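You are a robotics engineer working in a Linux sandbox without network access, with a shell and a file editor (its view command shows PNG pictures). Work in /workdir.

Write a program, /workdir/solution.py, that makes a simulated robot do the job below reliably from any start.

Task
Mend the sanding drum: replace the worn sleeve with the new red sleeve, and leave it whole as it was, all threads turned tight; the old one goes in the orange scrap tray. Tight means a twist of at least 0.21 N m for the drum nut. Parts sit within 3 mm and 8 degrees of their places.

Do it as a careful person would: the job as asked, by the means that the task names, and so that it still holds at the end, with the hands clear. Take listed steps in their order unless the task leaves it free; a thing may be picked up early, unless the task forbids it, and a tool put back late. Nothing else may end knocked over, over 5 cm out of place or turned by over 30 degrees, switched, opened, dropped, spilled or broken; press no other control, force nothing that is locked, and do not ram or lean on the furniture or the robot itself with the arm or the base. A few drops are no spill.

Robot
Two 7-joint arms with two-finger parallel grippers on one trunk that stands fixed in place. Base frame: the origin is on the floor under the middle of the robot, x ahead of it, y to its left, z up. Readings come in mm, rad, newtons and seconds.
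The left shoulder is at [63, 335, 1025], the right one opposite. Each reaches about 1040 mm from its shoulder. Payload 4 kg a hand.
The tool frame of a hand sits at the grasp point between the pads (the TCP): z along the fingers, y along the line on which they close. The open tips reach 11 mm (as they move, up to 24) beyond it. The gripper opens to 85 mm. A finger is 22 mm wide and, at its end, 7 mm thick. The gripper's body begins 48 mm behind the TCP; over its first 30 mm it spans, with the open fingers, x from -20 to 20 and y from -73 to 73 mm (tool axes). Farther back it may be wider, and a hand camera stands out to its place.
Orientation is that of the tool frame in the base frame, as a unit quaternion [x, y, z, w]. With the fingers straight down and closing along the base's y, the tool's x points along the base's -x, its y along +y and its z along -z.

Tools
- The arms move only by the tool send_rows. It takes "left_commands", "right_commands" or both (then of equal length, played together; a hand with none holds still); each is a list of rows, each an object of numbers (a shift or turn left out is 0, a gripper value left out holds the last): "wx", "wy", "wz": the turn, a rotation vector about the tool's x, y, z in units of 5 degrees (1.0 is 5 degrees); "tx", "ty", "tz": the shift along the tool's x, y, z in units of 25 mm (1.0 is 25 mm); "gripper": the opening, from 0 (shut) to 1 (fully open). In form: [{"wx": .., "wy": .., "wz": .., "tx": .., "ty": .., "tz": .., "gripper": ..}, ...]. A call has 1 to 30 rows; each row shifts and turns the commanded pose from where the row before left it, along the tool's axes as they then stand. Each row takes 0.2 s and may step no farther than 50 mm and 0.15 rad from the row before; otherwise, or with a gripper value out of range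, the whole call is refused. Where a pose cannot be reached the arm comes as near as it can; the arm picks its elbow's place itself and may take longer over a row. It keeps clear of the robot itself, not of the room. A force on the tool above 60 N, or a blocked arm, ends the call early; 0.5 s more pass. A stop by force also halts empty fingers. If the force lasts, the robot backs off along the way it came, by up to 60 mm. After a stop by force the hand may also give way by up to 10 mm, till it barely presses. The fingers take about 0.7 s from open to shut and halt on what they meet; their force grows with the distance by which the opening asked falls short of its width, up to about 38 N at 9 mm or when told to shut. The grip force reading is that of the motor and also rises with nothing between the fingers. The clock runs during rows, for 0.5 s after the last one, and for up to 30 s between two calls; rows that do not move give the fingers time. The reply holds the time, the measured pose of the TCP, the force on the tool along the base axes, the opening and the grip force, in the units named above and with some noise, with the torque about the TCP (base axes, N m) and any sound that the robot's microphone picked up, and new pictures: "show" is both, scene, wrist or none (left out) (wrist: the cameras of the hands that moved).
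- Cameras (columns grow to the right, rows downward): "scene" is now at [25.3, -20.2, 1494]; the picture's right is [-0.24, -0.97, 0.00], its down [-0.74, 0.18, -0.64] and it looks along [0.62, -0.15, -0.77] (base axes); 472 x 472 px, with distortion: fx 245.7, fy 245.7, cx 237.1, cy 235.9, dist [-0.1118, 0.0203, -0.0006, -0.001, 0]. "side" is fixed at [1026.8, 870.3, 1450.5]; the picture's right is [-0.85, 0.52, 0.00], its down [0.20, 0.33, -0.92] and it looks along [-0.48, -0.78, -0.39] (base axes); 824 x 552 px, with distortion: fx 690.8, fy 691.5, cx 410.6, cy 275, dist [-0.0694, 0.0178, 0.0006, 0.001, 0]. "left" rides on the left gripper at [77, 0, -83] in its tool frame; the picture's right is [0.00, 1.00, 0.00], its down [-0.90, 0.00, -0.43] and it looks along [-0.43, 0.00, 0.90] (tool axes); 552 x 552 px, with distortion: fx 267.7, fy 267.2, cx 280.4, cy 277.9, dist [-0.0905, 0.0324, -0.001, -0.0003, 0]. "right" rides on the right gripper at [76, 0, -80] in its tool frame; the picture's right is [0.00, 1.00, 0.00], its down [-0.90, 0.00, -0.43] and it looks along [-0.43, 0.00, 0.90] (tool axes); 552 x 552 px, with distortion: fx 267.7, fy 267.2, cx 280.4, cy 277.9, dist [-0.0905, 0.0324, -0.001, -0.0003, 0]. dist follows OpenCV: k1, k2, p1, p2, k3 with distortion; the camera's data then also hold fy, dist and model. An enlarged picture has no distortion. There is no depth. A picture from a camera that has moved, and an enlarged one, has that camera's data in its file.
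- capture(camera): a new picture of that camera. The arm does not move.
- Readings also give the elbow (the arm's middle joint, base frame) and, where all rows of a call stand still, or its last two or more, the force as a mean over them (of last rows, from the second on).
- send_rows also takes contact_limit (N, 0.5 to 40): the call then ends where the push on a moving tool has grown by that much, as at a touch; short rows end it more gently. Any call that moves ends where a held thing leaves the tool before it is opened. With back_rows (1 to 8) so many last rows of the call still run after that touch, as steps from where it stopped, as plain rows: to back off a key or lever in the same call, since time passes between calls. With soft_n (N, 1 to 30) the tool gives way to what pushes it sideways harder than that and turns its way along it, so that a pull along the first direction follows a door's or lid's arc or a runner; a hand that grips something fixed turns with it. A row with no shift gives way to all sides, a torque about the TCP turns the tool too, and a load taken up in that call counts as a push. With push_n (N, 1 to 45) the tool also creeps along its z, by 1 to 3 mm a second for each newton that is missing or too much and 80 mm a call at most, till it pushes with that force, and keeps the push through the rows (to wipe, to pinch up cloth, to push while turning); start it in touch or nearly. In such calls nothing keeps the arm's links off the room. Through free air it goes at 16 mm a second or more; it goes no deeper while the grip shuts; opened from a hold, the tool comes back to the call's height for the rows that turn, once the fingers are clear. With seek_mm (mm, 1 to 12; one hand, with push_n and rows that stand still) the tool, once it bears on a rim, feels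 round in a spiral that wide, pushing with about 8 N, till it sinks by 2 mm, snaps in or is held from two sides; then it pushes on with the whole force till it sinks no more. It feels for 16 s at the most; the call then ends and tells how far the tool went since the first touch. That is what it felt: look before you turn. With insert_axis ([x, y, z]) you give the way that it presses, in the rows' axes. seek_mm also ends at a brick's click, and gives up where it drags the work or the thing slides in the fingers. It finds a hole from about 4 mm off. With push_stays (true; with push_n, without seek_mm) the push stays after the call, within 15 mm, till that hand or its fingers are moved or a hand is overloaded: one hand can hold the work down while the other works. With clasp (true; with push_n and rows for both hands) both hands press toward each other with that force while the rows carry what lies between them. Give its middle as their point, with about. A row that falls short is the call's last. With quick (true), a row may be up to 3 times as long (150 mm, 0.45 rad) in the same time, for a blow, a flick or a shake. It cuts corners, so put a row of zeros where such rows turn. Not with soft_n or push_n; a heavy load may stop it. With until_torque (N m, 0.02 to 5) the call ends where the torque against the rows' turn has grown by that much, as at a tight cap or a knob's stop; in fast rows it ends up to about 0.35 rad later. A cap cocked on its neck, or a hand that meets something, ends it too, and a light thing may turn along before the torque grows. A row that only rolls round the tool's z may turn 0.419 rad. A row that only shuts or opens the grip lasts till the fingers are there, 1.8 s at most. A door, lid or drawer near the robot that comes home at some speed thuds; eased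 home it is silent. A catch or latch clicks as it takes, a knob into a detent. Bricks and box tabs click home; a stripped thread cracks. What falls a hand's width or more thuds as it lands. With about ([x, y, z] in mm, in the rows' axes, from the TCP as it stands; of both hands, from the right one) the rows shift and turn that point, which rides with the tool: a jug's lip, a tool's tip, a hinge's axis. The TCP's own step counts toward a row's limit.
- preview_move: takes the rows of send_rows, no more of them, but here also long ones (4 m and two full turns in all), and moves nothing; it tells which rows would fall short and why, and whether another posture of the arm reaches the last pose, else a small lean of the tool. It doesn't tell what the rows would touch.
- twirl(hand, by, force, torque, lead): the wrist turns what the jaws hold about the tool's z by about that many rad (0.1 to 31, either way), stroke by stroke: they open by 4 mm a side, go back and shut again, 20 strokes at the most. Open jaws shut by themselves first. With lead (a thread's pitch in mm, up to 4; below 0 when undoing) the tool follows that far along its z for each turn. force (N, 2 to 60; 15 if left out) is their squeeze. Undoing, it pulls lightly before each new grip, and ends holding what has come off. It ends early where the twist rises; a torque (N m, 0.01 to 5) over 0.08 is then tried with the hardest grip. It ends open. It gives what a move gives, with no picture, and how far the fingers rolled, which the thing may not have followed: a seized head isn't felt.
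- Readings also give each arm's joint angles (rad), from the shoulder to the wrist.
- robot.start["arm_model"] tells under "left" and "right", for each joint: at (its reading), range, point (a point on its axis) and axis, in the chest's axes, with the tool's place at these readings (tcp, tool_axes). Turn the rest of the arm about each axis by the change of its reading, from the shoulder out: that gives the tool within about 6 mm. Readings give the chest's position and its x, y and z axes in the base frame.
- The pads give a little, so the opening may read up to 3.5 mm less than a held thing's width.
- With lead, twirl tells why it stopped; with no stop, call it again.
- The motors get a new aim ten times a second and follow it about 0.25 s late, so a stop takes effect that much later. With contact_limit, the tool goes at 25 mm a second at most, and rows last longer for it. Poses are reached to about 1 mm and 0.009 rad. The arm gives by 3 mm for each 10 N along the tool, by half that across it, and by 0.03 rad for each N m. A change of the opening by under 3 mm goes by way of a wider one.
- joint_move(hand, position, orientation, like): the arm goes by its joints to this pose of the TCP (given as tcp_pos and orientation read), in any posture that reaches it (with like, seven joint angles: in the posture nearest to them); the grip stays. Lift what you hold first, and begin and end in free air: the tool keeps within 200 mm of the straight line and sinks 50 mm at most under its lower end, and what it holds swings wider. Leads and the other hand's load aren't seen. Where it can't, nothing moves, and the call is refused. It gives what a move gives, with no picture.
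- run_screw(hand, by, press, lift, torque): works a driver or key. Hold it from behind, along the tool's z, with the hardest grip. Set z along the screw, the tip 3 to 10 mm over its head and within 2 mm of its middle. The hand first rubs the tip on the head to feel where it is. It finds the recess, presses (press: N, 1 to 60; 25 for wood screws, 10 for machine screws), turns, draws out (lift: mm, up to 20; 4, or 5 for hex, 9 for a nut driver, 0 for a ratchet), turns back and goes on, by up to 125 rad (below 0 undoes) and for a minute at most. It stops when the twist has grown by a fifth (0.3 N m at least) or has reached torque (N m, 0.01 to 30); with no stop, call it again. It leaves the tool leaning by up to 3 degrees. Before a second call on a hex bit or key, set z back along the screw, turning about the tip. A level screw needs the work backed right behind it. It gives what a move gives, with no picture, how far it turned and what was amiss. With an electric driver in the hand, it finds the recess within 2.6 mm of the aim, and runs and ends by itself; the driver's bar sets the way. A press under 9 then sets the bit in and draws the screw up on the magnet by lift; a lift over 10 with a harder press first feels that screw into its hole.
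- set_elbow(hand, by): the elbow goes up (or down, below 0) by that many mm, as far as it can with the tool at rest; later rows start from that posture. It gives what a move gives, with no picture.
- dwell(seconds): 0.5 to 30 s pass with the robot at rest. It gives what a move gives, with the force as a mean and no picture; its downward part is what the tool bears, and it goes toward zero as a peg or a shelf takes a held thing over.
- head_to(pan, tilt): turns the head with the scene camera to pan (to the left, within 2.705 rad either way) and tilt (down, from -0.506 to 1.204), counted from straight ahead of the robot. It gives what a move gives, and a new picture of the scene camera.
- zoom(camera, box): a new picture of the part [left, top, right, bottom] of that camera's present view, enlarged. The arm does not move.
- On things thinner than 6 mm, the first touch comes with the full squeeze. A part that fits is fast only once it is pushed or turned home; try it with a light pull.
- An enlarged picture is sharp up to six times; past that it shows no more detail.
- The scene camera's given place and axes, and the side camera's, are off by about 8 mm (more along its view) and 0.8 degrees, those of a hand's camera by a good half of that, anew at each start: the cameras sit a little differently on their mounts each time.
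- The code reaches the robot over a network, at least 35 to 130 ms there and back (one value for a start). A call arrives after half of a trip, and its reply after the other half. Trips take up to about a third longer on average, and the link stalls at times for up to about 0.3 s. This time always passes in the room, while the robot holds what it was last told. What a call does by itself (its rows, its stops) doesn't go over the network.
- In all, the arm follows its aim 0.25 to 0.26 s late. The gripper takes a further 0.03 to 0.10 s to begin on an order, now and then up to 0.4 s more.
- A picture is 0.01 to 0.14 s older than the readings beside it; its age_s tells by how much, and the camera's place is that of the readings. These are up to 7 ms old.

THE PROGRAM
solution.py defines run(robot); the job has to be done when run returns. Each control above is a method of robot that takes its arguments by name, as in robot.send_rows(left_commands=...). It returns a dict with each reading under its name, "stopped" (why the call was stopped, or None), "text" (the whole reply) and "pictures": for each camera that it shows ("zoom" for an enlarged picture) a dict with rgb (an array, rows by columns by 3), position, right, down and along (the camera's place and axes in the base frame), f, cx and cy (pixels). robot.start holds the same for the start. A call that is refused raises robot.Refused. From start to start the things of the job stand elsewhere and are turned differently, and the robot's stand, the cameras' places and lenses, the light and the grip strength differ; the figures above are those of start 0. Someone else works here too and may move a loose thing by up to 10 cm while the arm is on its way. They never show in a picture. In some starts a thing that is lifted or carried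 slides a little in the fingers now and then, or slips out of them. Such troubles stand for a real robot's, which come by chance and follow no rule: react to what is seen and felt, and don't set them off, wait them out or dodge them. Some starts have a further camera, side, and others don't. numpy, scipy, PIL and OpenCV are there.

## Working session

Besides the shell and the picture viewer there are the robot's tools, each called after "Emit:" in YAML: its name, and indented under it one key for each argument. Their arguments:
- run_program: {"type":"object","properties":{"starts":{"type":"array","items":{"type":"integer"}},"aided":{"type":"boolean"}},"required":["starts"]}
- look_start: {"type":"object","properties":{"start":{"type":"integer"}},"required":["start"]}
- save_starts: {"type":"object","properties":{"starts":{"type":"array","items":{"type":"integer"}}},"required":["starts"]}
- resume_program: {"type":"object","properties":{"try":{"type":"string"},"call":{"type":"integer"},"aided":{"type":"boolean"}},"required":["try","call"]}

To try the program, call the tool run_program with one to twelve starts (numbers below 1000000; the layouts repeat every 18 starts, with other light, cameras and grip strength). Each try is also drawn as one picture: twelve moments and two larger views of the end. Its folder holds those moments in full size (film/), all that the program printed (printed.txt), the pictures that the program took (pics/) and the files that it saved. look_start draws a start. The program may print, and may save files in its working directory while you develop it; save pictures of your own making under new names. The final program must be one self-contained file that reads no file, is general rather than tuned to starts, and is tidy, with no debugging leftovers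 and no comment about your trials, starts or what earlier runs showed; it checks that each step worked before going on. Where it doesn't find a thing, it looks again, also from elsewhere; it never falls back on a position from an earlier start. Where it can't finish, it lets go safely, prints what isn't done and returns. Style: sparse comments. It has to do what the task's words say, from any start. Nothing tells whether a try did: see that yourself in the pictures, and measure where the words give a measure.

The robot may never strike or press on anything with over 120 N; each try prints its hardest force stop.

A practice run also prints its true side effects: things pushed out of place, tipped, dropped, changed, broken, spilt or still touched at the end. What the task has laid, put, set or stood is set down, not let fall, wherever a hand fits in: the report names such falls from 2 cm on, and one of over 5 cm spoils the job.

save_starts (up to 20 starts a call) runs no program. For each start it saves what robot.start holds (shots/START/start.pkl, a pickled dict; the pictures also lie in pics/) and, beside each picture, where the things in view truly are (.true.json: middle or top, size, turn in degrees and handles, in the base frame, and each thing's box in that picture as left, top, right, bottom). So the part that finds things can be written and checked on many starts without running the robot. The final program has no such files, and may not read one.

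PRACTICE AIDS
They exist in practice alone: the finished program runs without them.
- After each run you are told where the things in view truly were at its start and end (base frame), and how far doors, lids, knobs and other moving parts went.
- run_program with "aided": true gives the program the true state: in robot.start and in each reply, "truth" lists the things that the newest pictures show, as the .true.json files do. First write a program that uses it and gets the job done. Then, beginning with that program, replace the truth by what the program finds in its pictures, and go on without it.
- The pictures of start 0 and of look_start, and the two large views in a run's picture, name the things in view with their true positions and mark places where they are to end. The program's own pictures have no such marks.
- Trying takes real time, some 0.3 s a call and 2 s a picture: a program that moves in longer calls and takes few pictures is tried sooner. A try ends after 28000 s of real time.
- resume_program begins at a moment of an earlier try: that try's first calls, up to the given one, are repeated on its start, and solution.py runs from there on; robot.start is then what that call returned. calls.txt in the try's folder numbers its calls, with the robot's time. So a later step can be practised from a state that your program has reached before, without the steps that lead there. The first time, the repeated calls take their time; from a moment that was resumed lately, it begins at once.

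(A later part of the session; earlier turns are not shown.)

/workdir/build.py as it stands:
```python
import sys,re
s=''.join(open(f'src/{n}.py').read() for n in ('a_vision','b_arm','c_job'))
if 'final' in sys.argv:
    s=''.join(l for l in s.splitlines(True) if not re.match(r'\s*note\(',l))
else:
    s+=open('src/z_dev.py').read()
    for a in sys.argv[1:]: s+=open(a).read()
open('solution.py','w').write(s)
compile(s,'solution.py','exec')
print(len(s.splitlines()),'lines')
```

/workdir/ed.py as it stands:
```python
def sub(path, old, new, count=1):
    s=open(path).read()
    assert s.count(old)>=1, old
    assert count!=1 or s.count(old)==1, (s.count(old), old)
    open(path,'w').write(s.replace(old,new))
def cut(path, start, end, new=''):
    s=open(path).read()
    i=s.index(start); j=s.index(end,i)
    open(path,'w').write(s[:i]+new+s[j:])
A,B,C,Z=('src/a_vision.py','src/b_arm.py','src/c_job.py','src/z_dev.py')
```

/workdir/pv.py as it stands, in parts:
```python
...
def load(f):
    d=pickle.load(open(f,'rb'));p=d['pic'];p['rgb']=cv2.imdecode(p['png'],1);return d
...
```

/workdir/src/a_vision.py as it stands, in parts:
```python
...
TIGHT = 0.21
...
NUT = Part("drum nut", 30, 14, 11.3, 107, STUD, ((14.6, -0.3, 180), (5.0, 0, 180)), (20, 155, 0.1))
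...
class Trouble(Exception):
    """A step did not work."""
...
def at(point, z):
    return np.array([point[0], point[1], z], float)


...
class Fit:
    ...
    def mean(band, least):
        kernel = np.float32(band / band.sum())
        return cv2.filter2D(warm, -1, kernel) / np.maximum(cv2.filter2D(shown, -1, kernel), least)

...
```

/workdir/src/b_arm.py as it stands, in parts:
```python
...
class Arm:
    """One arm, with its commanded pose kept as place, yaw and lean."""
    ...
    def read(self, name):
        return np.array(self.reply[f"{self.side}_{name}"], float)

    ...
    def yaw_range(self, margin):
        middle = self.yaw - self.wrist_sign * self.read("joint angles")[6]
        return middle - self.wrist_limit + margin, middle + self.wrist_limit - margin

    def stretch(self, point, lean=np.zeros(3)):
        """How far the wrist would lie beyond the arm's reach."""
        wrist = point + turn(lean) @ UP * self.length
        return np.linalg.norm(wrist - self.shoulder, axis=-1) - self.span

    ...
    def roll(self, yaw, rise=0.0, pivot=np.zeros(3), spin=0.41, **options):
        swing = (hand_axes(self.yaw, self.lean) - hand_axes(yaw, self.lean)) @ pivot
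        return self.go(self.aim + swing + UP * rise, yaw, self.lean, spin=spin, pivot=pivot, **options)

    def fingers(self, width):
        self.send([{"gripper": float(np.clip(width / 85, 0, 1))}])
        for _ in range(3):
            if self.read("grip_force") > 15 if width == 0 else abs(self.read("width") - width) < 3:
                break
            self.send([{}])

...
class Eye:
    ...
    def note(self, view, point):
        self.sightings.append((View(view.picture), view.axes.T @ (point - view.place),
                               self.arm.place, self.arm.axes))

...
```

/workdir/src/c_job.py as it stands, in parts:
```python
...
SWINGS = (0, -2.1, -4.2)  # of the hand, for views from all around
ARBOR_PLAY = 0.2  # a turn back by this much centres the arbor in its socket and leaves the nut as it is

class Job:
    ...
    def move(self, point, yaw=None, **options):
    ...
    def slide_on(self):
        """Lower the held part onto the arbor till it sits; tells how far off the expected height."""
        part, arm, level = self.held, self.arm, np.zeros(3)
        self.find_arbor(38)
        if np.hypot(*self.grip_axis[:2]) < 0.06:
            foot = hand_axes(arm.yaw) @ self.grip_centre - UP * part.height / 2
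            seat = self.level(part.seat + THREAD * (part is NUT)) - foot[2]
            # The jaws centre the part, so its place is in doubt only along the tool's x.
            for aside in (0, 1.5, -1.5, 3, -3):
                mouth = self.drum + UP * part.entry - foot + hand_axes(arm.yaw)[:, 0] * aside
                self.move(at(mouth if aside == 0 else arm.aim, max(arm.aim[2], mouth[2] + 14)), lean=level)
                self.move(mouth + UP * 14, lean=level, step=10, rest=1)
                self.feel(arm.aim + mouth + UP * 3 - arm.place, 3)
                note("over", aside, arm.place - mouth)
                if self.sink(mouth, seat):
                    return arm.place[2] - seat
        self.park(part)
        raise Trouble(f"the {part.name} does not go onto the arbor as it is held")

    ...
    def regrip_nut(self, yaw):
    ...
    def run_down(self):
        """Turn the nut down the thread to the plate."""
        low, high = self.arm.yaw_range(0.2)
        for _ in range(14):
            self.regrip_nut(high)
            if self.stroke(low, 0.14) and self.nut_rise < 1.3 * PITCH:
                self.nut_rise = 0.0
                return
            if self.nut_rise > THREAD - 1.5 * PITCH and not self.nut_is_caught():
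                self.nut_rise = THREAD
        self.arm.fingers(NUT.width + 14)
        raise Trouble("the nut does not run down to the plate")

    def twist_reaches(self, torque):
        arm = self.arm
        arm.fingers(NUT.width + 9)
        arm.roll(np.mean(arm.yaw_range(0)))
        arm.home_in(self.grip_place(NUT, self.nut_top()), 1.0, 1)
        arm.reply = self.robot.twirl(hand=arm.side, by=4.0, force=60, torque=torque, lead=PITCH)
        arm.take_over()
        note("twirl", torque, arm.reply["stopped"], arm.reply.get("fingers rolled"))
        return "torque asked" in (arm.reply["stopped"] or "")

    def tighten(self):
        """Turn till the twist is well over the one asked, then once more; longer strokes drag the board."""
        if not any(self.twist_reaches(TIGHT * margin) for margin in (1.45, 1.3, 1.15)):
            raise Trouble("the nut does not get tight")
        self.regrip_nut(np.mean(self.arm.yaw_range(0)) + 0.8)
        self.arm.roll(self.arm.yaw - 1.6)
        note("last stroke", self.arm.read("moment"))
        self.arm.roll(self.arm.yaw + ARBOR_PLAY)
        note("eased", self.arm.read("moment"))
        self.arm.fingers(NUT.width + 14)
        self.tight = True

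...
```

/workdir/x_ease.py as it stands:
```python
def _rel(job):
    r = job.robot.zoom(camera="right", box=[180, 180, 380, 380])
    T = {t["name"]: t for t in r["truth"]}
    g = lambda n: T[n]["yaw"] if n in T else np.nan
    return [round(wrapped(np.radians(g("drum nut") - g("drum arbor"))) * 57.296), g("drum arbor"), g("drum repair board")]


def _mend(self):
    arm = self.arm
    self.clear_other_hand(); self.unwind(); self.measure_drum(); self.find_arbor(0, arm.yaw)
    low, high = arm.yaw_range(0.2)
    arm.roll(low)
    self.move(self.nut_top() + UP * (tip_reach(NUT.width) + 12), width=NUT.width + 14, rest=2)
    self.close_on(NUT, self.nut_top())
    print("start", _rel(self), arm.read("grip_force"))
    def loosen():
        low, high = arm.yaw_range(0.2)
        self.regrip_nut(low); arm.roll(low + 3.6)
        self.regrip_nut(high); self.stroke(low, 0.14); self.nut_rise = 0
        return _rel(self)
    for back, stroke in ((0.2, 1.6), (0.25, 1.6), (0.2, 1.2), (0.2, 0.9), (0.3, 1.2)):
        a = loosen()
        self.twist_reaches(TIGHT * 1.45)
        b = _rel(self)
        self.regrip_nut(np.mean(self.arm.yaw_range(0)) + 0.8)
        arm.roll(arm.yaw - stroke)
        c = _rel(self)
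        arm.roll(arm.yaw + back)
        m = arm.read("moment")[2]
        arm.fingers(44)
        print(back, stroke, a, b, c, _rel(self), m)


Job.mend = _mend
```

```bash
cd /workdir && python - <<'E'
from ed import *
sub(C,"by=4.0, force=60","by=1.0, force=60")
cut(C,"    def tighten(self):","        self.arm.fingers(NUT.width + 14)\n        self.tight = True",'''    def tighten(self):
        """Turn till the twist is over the one asked, then a quick stroke more; long ones drag the board."""
        if not any(self.twist_reaches(1.3 * TIGHT) for _ in range(10)):
            raise Trouble("the nut does not get tight")
        self.regrip_nut(np.mean(self.arm.yaw_range(0)) + 0.9)
        self.arm.roll(self.arm.yaw - 1.8)
        note("last stroke", self.arm.read("moment"))
        self.arm.roll(self.arm.yaw + ARBOR_PLAY)
''')
sub(C,"ARBOR_PLAY = 0.2 ","ARBOR_PLAY = 0.23 ")
s=open('x_ease.py').read()
i=s.index("    for back, stroke in"); j=s.index("\n\nJob.mend")
s=s[:i]+'''    for k in range(6):
        a = loosen()
        if k % 3 == 2:
            self.regrip_nut(arm.yaw_range(0.2)[0]); arm.roll(arm.yaw + 1.0 + k / 2); a = _rel(self)
        rolled = []
        for _ in range(10):
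            ok = self.twist_reaches(TIGHT * 1.3)
            rolled.append(round(arm.reply.get("fingers rolled"), 1))
            if ok: break
        b = _rel(self)
        self.regrip_nut(np.mean(self.arm.yaw_range(0)) + 0.9)
        arm.roll(arm.yaw - 1.8)
        arm.roll(arm.yaw + ARBOR_PLAY)
        arm.fingers(44)
        print(a, rolled, b, _rel(self))
'''+s[j:]
open('x_ease.py','w').write(s)
E
python build.py x_ease.py
```

```text
1522 lines
```

Emit:
run_program:
  starts: [219,210,215,209]
  aided: true

```text
start 219: the program ran to its end; ended at 410 s after 202 calls; force stops 0; side effects: none; picture: runs/027_start219/film.png
truly, at the start (base frame, mm): new red sleeve middle [449.0, -128.0, 823.0], turned 159.0 degrees; blue parting ring middle [548.0, -117.0, 879.0], turned 135.0 degrees; yellow sleeve middle [548.0, -117.0, 896.0], turned 135.0 degrees; pressure plate middle [548.0, -117.0, 913.0], turned 135.0 degrees; drum nut middle [548.0, -117.0, 924.0], turned 135.0 degrees; worn sleeve middle [548.0, -117.0, 862.0], turned 135.0 degrees; scrap top [643.0, -212.0, 814.0], turned 135.0 degrees; drum arbor middle [548.0, -117.0, 870.0], turned 135.0 degrees; orange scrap tray middle [643.0, -212.0, 824.0], turned 135.0 degrees; drum repair board middle [527.0, -138.0, 819.0], turned 135.0 degrees
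truly, at the end (base frame, mm): new red sleeve middle [451.0, -119.0, 823.0], turned 153.0 degrees; blue parting ring middle [547.0, -116.0, 879.0], turned 112.0 degrees; yellow sleeve middle [548.0, -116.0, 896.0], turned 106.0 degrees; pressure plate middle [547.0, -116.0, 912.0], turned 101.0 degrees; drum nut middle [547.0, -116.0, 923.0], turned 48.0 degrees; worn sleeve middle [547.0, -116.0, 862.0], turned 117.0 degrees; scrap top [634.0, -222.0, 814.0], turned 129.0 degrees; drum arbor middle [547.0, -116.0, 870.0], turned 122.0 degrees; drum repair board middle [524.0, -134.0, 819.0], turned 127.0 degrees; orange scrap tray middle [634.0, -222.0, 824.0], turned 129.0 degrees; hilt button middle [718.0, -10.0, 839.0], slid to -0.0 (shut 0.0, open 2.0); prop hilt middle [756.0, -44.0, 818.0], turned 138.0 degrees; paste wax tin lid middle [813.0, 49.0, 830.0], turned 135.0 degrees; paste wax tin middle [813.0, 49.0, 816.0], turned 135.0 degrees; wooden mallet middle [728.0, 247.0, 829.0], turned -139.0 degrees
truly, parts that move: hilt button slides from 0 (shut) to 2 (open) mm: -0 at the start, -0 to -0 on the way, -0 at the end
start [0, 135.0, 135.0] 42.6
[1, 134.0, 135.0] [0.6] [-24, 129.0, 135.0] [-75, 130.0, 134.0]
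[7, 138.0, 134.0] [0.8] [-23, 128.0, 134.0] [-76, 130.0, 132.0]
[114, 138.0, 132.0] [1.0, 1.0, 0.8] [-27, 126.0, 132.0] [-75, 126.0, 131.0]
[4, 134.0, 131.0] [0.8] [-23, 125.0, 131.0] [-76, 126.0, 129.0]
[-1, 136.0, 129.0] [0.9] [-25, 124.0, 129.0] [-76, 125.0, 127.0]
[-155, 134.0, 127.0] [1.0, 1.0, 1.0, 1.0, 0.5] [-24, 121.0, 127.0] [-74, 122.0, 127.0]
Not done: the worn sleeve is not in the tray; the drum is not seen whole with the red sleeve; the nut is not tightened.
calls 202 time 409.5

start 210: the program ran to its end; ended at 454 s after 218 calls; force stops 0; side effects: none; picture: runs/027_start210/film.png
truly, at the start (base frame, mm): new red sleeve middle [485.0, 4.0, 823.0], turned 57.0 degrees; blue parting ring middle [513.0, -81.0, 879.0], turned 135.0 degrees; yellow sleeve middle [513.0, -81.0, 896.0], turned 135.0 degrees; pressure plate middle [513.0, -81.0, 913.0], turned 135.0 degrees; drum nut middle [513.0, -81.0, 924.0], turned 135.0 degrees; worn sleeve middle [513.0, -81.0, 862.0], turned 135.0 degrees; scrap top [608.0, -177.0, 814.0], turned 135.0 degrees; drum arbor middle [513.0, -81.0, 870.0], turned 135.0 degrees; drum repair board middle [491.0, -103.0, 819.0], turned 135.0 degrees
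truly, at the end (base frame, mm): new red sleeve middle [486.0, 3.0, 823.0], turned 54.0 degrees; blue parting ring middle [511.0, -81.0, 879.0], turned 120.0 degrees; yellow sleeve middle [511.0, -81.0, 896.0], turned 114.0 degrees; pressure plate middle [511.0, -81.0, 912.0], turned 108.0 degrees; drum nut middle [511.0, -81.0, 923.0], turned 64.0 degrees; worn sleeve middle [511.0, -81.0, 862.0], turned 125.0 degrees; scrap top [601.0, -183.0, 814.0], turned 131.0 degrees; drum arbor middle [511.0, -81.0, 870.0], turned 131.0 degrees; drum repair board middle [489.0, -100.0, 819.0], turned 130.0 degrees; orange scrap tray middle [601.0, -183.0, 824.0], turned 131.0 degrees; hilt button middle [683.0, 25.0, 839.0], slid to -0.0 (shut 0.0, open 2.0); prop hilt middle [721.0, -9.0, 818.0], turned 138.0 degrees; paste wax tin lid middle [778.0, 85.0, 830.0], turned 135.0 degrees; paste wax tin middle [778.0, 85.0, 816.0], turned 135.0 degrees; wooden mallet middle [693.0, 283.0, 829.0], turned -139.0 degrees
truly, parts that move: hilt button slides from 0 (shut) to 2 (open) mm: -0 at the start, -0 to -0 on the way, -0 at the end
start [0, 135.0, 135.0] 44.9
[2, 132.0, 135.0] [0.5] [-23, 129.0, 135.0] [-68, 137.0, 134.0]
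[7, 139.0, 134.0] [1.0, 0.3] [-24, 128.0, 134.0] [-68, 134.0, 133.0]
[122, 140.0, 134.0] [1.0, 1.0, 1.0, 0.3] [-25, 127.0, 134.0] [-69, 129.0, 133.0]
[1, 138.0, 133.0] [0.9] [-25, 126.0, 133.0] [-68, 127.0, 131.0]
[11, 135.0, 132.0] [1.0, 0.3] [-26, 125.0, 132.0] [-67, 132.0, 131.0]
[-160, 137.0, 131.0] [1.0, 1.0, 1.0, 1.0, 0.5] [-22, 124.0, 131.0] [-67, 131.0, 130.0]
Not done: the worn sleeve is not in the tray; the drum is not seen whole with the red sleeve; the nut is not tightened.
calls 218 time 453.6

start 215: the program ran to its end; ended at 455 s after 216 calls; force stops 0; side effects: none; picture: runs/027_start215/film.png
truly, at the start (base frame, mm): new red sleeve middle [515.0, 93.0, 823.0], turned -8.0 degrees; blue parting ring middle [583.0, -11.0, 879.0], turned 135.0 degrees; yellow sleeve middle [583.0, -11.0, 896.0], turned 135.0 degrees; pressure plate middle [583.0, -11.0, 913.0], turned 135.0 degrees; drum nut middle [583.0, -11.0, 924.0], turned 135.0 degrees; worn sleeve middle [583.0, -11.0, 862.0], turned 135.0 degrees; scrap top [679.0, -106.0, 814.0], turned 135.0 degrees; drum arbor middle [583.0, -11.0, 870.0], turned 135.0 degrees; drum repair board middle [562.0, -32.0, 819.0], turned 135.0 degrees; wooden mallet middle [764.0, 354.0, 829.0], turned -139.0 degrees; hilt button middle [754.0, 96.0, 839.0], slid to -0.0 (shut 0.0, open 2.0)
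truly, at the end (base frame, mm): new red sleeve middle [515.0, 94.0, 823.0], turned -8.0 degrees; blue parting ring middle [582.0, -10.0, 879.0], turned 122.0 degrees; yellow sleeve middle [582.0, -10.0, 896.0], turned 115.0 degrees; pressure plate middle [582.0, -10.0, 912.0], turned 108.0 degrees; drum nut middle [582.0, -10.0, 923.0], turned 70.0 degrees; worn sleeve middle [582.0, -10.0, 862.0], turned 129.0 degrees; scrap top [676.0, -107.0, 814.0], turned 134.0 degrees; drum arbor middle [582.0, -10.0, 870.0], turned 136.0 degrees; drum repair board middle [560.0, -31.0, 819.0], turned 134.0 degrees; orange scrap tray middle [676.0, -107.0, 824.0], turned 134.0 degrees; hilt button middle [754.0, 96.0, 839.0], slid to -0.0 (shut 0.0, open 2.0); prop hilt middle [792.0, 62.0, 818.0], turned 138.0 degrees; paste wax tin lid middle [849.0, 156.0, 830.0], turned 135.0 degrees; paste wax tin middle [849.0, 156.0, 816.0], turned 135.0 degrees; wooden mallet middle [764.0, 354.0, 829.0], turned -139.0 degrees
truly, parts that move: hilt button slides from 0 (shut) to 2 (open) mm: -0 at the start, -0 to -0 on the way, -0 at the end
start [0, 135.0, 135.0] 33.5
[1, 133.0, 135.0] [1.0, 0.0] [-30, 129.0, 135.0] [-65, 132.0, 135.0]
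[7, 137.0, 135.0] [1.0, 0.8] [-27, 129.0, 135.0] [-62, 134.0, 134.0]
[119, 141.0, 134.0] [1.0, 1.0, 1.0, 0.2] [-25, 128.0, 134.0] [-64, 135.0, 134.0]
[16, 133.0, 134.0] [1.0, 0.3] [-24, 128.0, 134.0] [-62, 134.0, 134.0]
[9, 140.0, 134.0] [1.0, 0.3] [-23, 128.0, 134.0] [-63, 134.0, 134.0]
[-153, 140.0, 134.0] [1.0, 1.0, 1.0, 1.0, 0.8] [-18, 128.0, 134.0] [-66, 136.0, 134.0]
Not done: the worn sleeve is not in the tray; the drum is not seen whole with the red sleeve; the nut is not tightened.
calls 216 time 454.6

start 209: the program ran to its end; ended at 494 s after 234 calls; force stops 0; side effects: none; picture: runs/027_start209/film.png
truly, at the start (base frame, mm): new red sleeve middle [360.0, 128.0, 823.0], turned -23.0 degrees; blue parting ring middle [405.0, -20.0, 879.0], turned 90.0 degrees; yellow sleeve middle [405.0, -20.0, 896.0], turned 90.0 degrees; pressure plate middle [405.0, -20.0, 913.0], turned 90.0 degrees; drum nut middle [405.0, -20.0, 924.0], turned 90.0 degrees; worn sleeve middle [405.0, -20.0, 862.0], turned 90.0 degrees; scrap top [405.0, -155.0, 814.0], turned 90.0 degrees; drum arbor middle [405.0, -20.0, 870.0], turned 90.0 degrees; orange scrap tray middle [405.0, -155.0, 824.0], turned 90.0 degrees; drum repair board middle [375.0, -20.0, 819.0], turned 90.0 degrees; hilt button middle [601.0, -65.0, 839.0], slid to -0.0 (shut 0.0, open 2.0); prop hilt middle [603.0, -116.0, 818.0], turned 93.0 degrees; paste wax tin lid middle [710.0, -90.0, 830.0], turned 90.0 degrees; paste wax tin middle [710.0, -90.0, 816.0], turned 90.0 degrees; wooden mallet middle [790.0, 110.0, 829.0], turned 176.0 degrees; wood screw middle [761.0, -268.0, 805.0], turned -177.0 degrees
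truly, at the end (base frame, mm): new red sleeve middle [369.0, 128.0, 823.0], turned -26.0 degrees; blue parting ring middle [404.0, -22.0, 879.0], turned 73.0 degrees; yellow sleeve middle [404.0, -22.0, 896.0], turned 67.0 degrees; pressure plate middle [404.0, -22.0, 912.0], turned 61.0 degrees; drum nut middle [404.0, -22.0, 923.0], turned 14.0 degrees; worn sleeve middle [404.0, -22.0, 862.0], turned 78.0 degrees; scrap top [397.0, -156.0, 814.0], turned 87.0 degrees; drum arbor middle [404.0, -22.0, 870.0], turned 84.0 degrees; drum repair board middle [374.0, -20.0, 819.0], turned 87.0 degrees; orange scrap tray middle [397.0, -156.0, 824.0], turned 87.0 degrees; hilt button middle [601.0, -65.0, 839.0], slid to -0.0 (shut 0.0, open 2.0); prop hilt middle [603.0, -116.0, 818.0], turned 93.0 degrees; paste wax tin lid middle [710.0, -90.0, 830.0], turned 90.0 degrees; paste wax tin middle [710.0, -90.0, 816.0], turned 90.0 degrees; wooden mallet middle [790.0, 110.0, 829.0], turned 176.0 degrees
truly, parts that move: hilt button slides from 0 (shut) to 2 (open) mm: -0 at the start, -0 to -0 on the way, -0 at the end; screw case lid turns from 0 (shut) to 115 (open) degrees: -0 at the start, -0 to -0 on the way, -0 at the end
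start [0, 90.0, 90.0] 32.2
[4, 88.0, 90.0] [0.6] [-22, 84.0, 90.0] [-68, 88.0, 89.0]
[10, 90.0, 89.0] [1.0, 0.2] [-29, 83.0, 89.0] [-70, 87.0, 89.0]
[104, 97.0, 89.0] [1.0, 1.0, 1.0, 0.2] [-31, 83.0, 89.0] [-69, 85.0, 88.0]
[5, 92.0, 88.0] [1.0, 0.0] [-29, 82.0, 88.0] [-66, 89.0, 88.0]
[11, 91.0, 88.0] [1.0, 0.2] [-33, 82.0, 88.0] [-70, 88.0, 87.0]
[-161, 93.0, 87.0] [1.0, 1.0, 1.0, 1.0, 0.2] [-27, 81.0, 87.0] [-70, 84.0, 87.0]
Not done: the worn sleeve is not in the tray; the drum is not seen whole with the red sleeve; the nut is not tightened.
calls 234 time 493.6
```

```bash
cd /workdir && cat > t8.py <<'E'
import pickle,glob,json,numpy as np
exec(open('src/a_vision.py').read()+open('src/b_arm.py').read())
class R: pass
r=R(); r.start=pickle.load(open(sorted(glob.glob('shots/*/start.pkl'))[0],'rb'))
a=Arm(r,'right'); print(a.shoulder,a.span,a.length)
for z in (855,981,1060):
    print('z',z); print('     ',*[f'{y:5d}' for y in range(-250,251,50)])
    for x in range(350,801,50):
        print(f'{x:5d}',*[f'{a.stretch(np.array([x,y,z],float)):5.0f}' for y in range(-250,251,50)])
for s in sorted(glob.glob('shots/*'),key=lambda s:int(s[6:])):
    f=glob.glob(s+'/pics/*scene.true.json')
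    T=json.load(open(f[0])); T=T if isinstance(T,list) else T.get('things',T)
    T={t['name']:t for t in T}
    g=lambda n:np.array(T[n].get('centre',T[n].get('top'))) if n in T else np.full(3,np.nan)
    d,red,t=g('drum arbor'),g('new red sleeve'),g('scrap')
    print(s,d[:2],T['drum arbor'].get('yaw') if 'drum arbor' in T else '', f'{a.stretch(at(d,981)):.0f}',red[:2],f'{a.stretch(at(red,981)):.0f}',t[:2],f'{a.stretch(at(t,981)):.0f}')
E
python t8.py
```

```text
[  58.5 -335.1 1024.9] 726.1748179018276 309.5001453957655
z 855
       -250  -200  -150  -100   -50     0    50   100   150   200   250
  350  -392  -376  -354  -327  -295  -261  -223  -184  -143  -101   -58
  400  -348  -333  -313  -289  -260  -228  -193  -156  -117   -76   -34
  450  -302  -289  -271  -249  -222  -192  -160  -124   -87   -49    -8
  500  -255  -244  -228  -207  -182  -155  -124   -91   -56   -19    20
  550  -208  -198  -183  -164  -141  -115   -86   -55   -22    14    51
  600  -161  -151  -137  -120   -98   -74   -47   -18    14    48    83
  650  -112  -104   -91   -75   -55   -32    -7    21    51    84   117
  700   -64   -56   -44   -29   -10    11    35    61    90   121   153
  750   -16    -8     3    17    35    55    78   103   130   159   190
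  800    33    40    51    64    80    99   121   145   171   199   229
z 981
       -250  -200  -150  -100   -50     0    50   100   150   200   250
  350  -323  -309  -291  -267  -240  -209  -175  -139  -101   -61   -21
  400  -285  -273  -256  -234  -208  -179  -147  -113   -76   -38     1
  450  -245  -234  -218  -198  -174  -146  -116   -83   -49   -12    26
  500  -204  -194  -179  -160  -137  -112   -83   -52   -19    17    53
  550  -161  -151  -138  -120   -99   -75   -48   -18    14    47    83
  600  -117  -108   -95   -79   -59   -36   -11    18    48    80   114
  650   -72   -64   -52   -36   -18     4    28    55    84   115   147
  700   -27   -19    -8     7    24    45    68    93   121   150   182
  750    19    27    37    51    68    87   109   133   159   188   218
  800    66    73    83    96   111   130   151   174   199   226   255
z 1060
       -250  -200  -150  -100   -50     0    50   100   150   200   250
  350  -267  -255  -238  -217  -192  -164  -133   -99   -64   -26    13
  400  -234  -223  -207  -187  -163  -137  -107   -74   -40    -4    34
  450  -198  -187  -173  -154  -132  -106   -78   -47   -14    21    58
  500  -160  -150  -136  -119   -98   -74   -46   -17    15    48    84
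  550  -120  -111   -98   -82   -62   -39   -13    15    46    78   112
  600   -79   -70   -58   -43   -24    -2    22    49    78   109   142
  650   -36   -28   -17    -2    15    36    59    85   113   143   174
  700     7    14    25    39    56    75    98   122   149   177   208
  750    51    58    68    81    97   116   137   161   186   214   243
  800    96   103   112   125   140   157   178   200   225   251   279
shots/0 [583. -11.] 135.0 -55 [426.  37.] -140 [ 679. -106.] -13
shots/1 [619. -46.] 135.0 -42 [530. -97.] -135 [ 714. -141.] 7
shots/2 [513.  60.] 135.0 -68 [448. 172.] -34 [608. -35.] -46
shots/3 [ 548. -117.] 135.0 -128 [ 449. -128.] -210 [ 643. -212.] -72
shots/4 [654. -11.] 135.0 2 [554.  69.] -34 [ 750. -106.] 49
shots/5 [513. -81.] 135.0 -142 [370.  19.] -185 [ 608. -177.] -96
shots/6 [548. -46.] 135.0 -99 [441. -25.] -167 [ 643. -141.] -55
shots/7 [455.  30.] 90.0 -125 [468. 125.] -55 [ 455. -105.] -196
shots/8 [477.  95.] 135.0 -70 [439.  21.] -141 [573.   0.] -57
shots/9 [583. -81.] 135.0 -86 [435.   1.] -156 [ 679. -177.] -33
shots/10 [583. -11.] 135.0 -55 [460.  75.] -94 [ 679. -106.] -13
shots/11 [405. -20.] 90.0 -188 [360. 128.] -113 [ 405. -155.] -254
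shots/12 [513. -81.] 135.0 -142 [485.   4.] -120 [ 608. -177.] -96
shots/13 [405. -20.] 90.0 -188 [379. 140.] -95 [ 405. -155.] -254
shots/14 [455.  30.] 90.0 -125 [397. 116.] -103 [ 455. -105.] -196
shots/15 [513. -81.] 135.0 -142 [ 409. -101.] -228 [ 608. -177.] -96
shots/16 [513. -81.] 135.0 -142 [447. -13.] -156 [ 608. -177.] -96
shots/17 [583. -11.] 135.0 -55 [515.  93.] -46 [ 679. -106.] -13
shots/33 [513. -81.] 135.0 -142 [ 409. -101.] -228 [ 608. -177.] -96
shots/100 [583. -11.] 135.0 -55 [460.  75.] -94 [ 679. -106.] -13
shots/101 [405. -20.] 90.0 -188 [360. 128.] -113 [ 405. -155.] -254
shots/102 [513. -81.] 135.0 -142 [485.   4.] -120 [ 608. -177.] -96
shots/103 [405. -20.] 90.0 -188 [379. 140.] -95 [ 405. -155.] -254
shots/104 [455.  30.] 90.0 -125 [397. 116.] -103 [ 455. -105.] -196
shots/105 [513. -81.] 135.0 -142 [ 409. -101.] -228 [ 608. -177.] -96
shots/106 [513. -81.] 135.0 -142 [447. -13.] -156 [ 608. -177.] -96
shots/107 [583. -11.] 135.0 -55 [515.  93.] -46 [ 679. -106.] -13
shots/108 [583. -11.] 135.0 -55 [426.  37.] -140 [ 679. -106.] -13
shots/109 [619. -46.] 135.0 -42 [530. -97.] -135 [ 714. -141.] 7
shots/110 [513.  60.] 135.0 -68 [448. 172.] -34 [608. -35.] -46
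shots/111 [ 548. -117.] 135.0 -128 [ 449. -128.] -210 [ 643. -212.] -72
shots/112 [654. -11.] 135.0 2 [554.  69.] -34 [ 750. -106.] 49
shots/113 [513. -81.] 135.0 -142 [370.  19.] -185 [ 608. -177.] -96
shots/114 [548. -46.] 135.0 -99 [441. -25.] -167 [ 643. -141.] -55
shots/115 [455.  30.] 90.0 -125 [468. 125.] -55 [ 455. -105.] -196
shots/116 [477.  95.] 135.0 -70 [439.  21.] -141 [573.   0.] -57
shots/117 [583. -81.] 135.0 -86 [435.   1.] -156 [ 679. -177.] -33
shots/118 [583. -11.] 135.0 -55 [460.  75.] -94 [ 679. -106.] -13
shots/119 [405. -20.] 90.0 -188 [360. 128.] -113 [ 405. -155.] -254
```

```bash
cd /workdir && python - <<'E'
from ed import *
sub(C,"self.move(at(mouth if aside == 0 else arm.aim, max(arm.aim[2], mouth[2] + 14)), lean=level)","self.move(at(mouth if aside == 0 else arm.aim, max(arm.aim[2], mouth[2] + 14)))")
E
grep -n "def slide_on" -A20 src/c_job.py | sed -n 5,16p; python build.py
```

```text
507-        if np.hypot(*self.grip_axis[:2]) < 0.06:
508-            foot = hand_axes(arm.yaw) @ self.grip_centre - UP * part.height / 2
509-            seat = self.level(part.seat + THREAD * (part is NUT)) - foot[2]
510-            # The jaws centre the part, so its place is in doubt only along the tool's x.
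511-            for aside in (0, 1.5, -1.5, 3, -3):
512-                mouth = self.drum + UP * part.entry - foot + hand_axes(arm.yaw)[:, 0] * aside
513-                self.move(at(mouth if aside == 0 else arm.aim, max(arm.aim[2], mouth[2] + 14)))
514-                self.move(mouth + UP * 14, lean=level, step=10, rest=1)
515-                self.feel(arm.aim + mouth + UP * 3 - arm.place, 3)
516-                note("over", aside, arm.place - mouth)
517-                if self.sink(mouth, seat):
518-                    return arm.place[2] - seat
1482 lines
```

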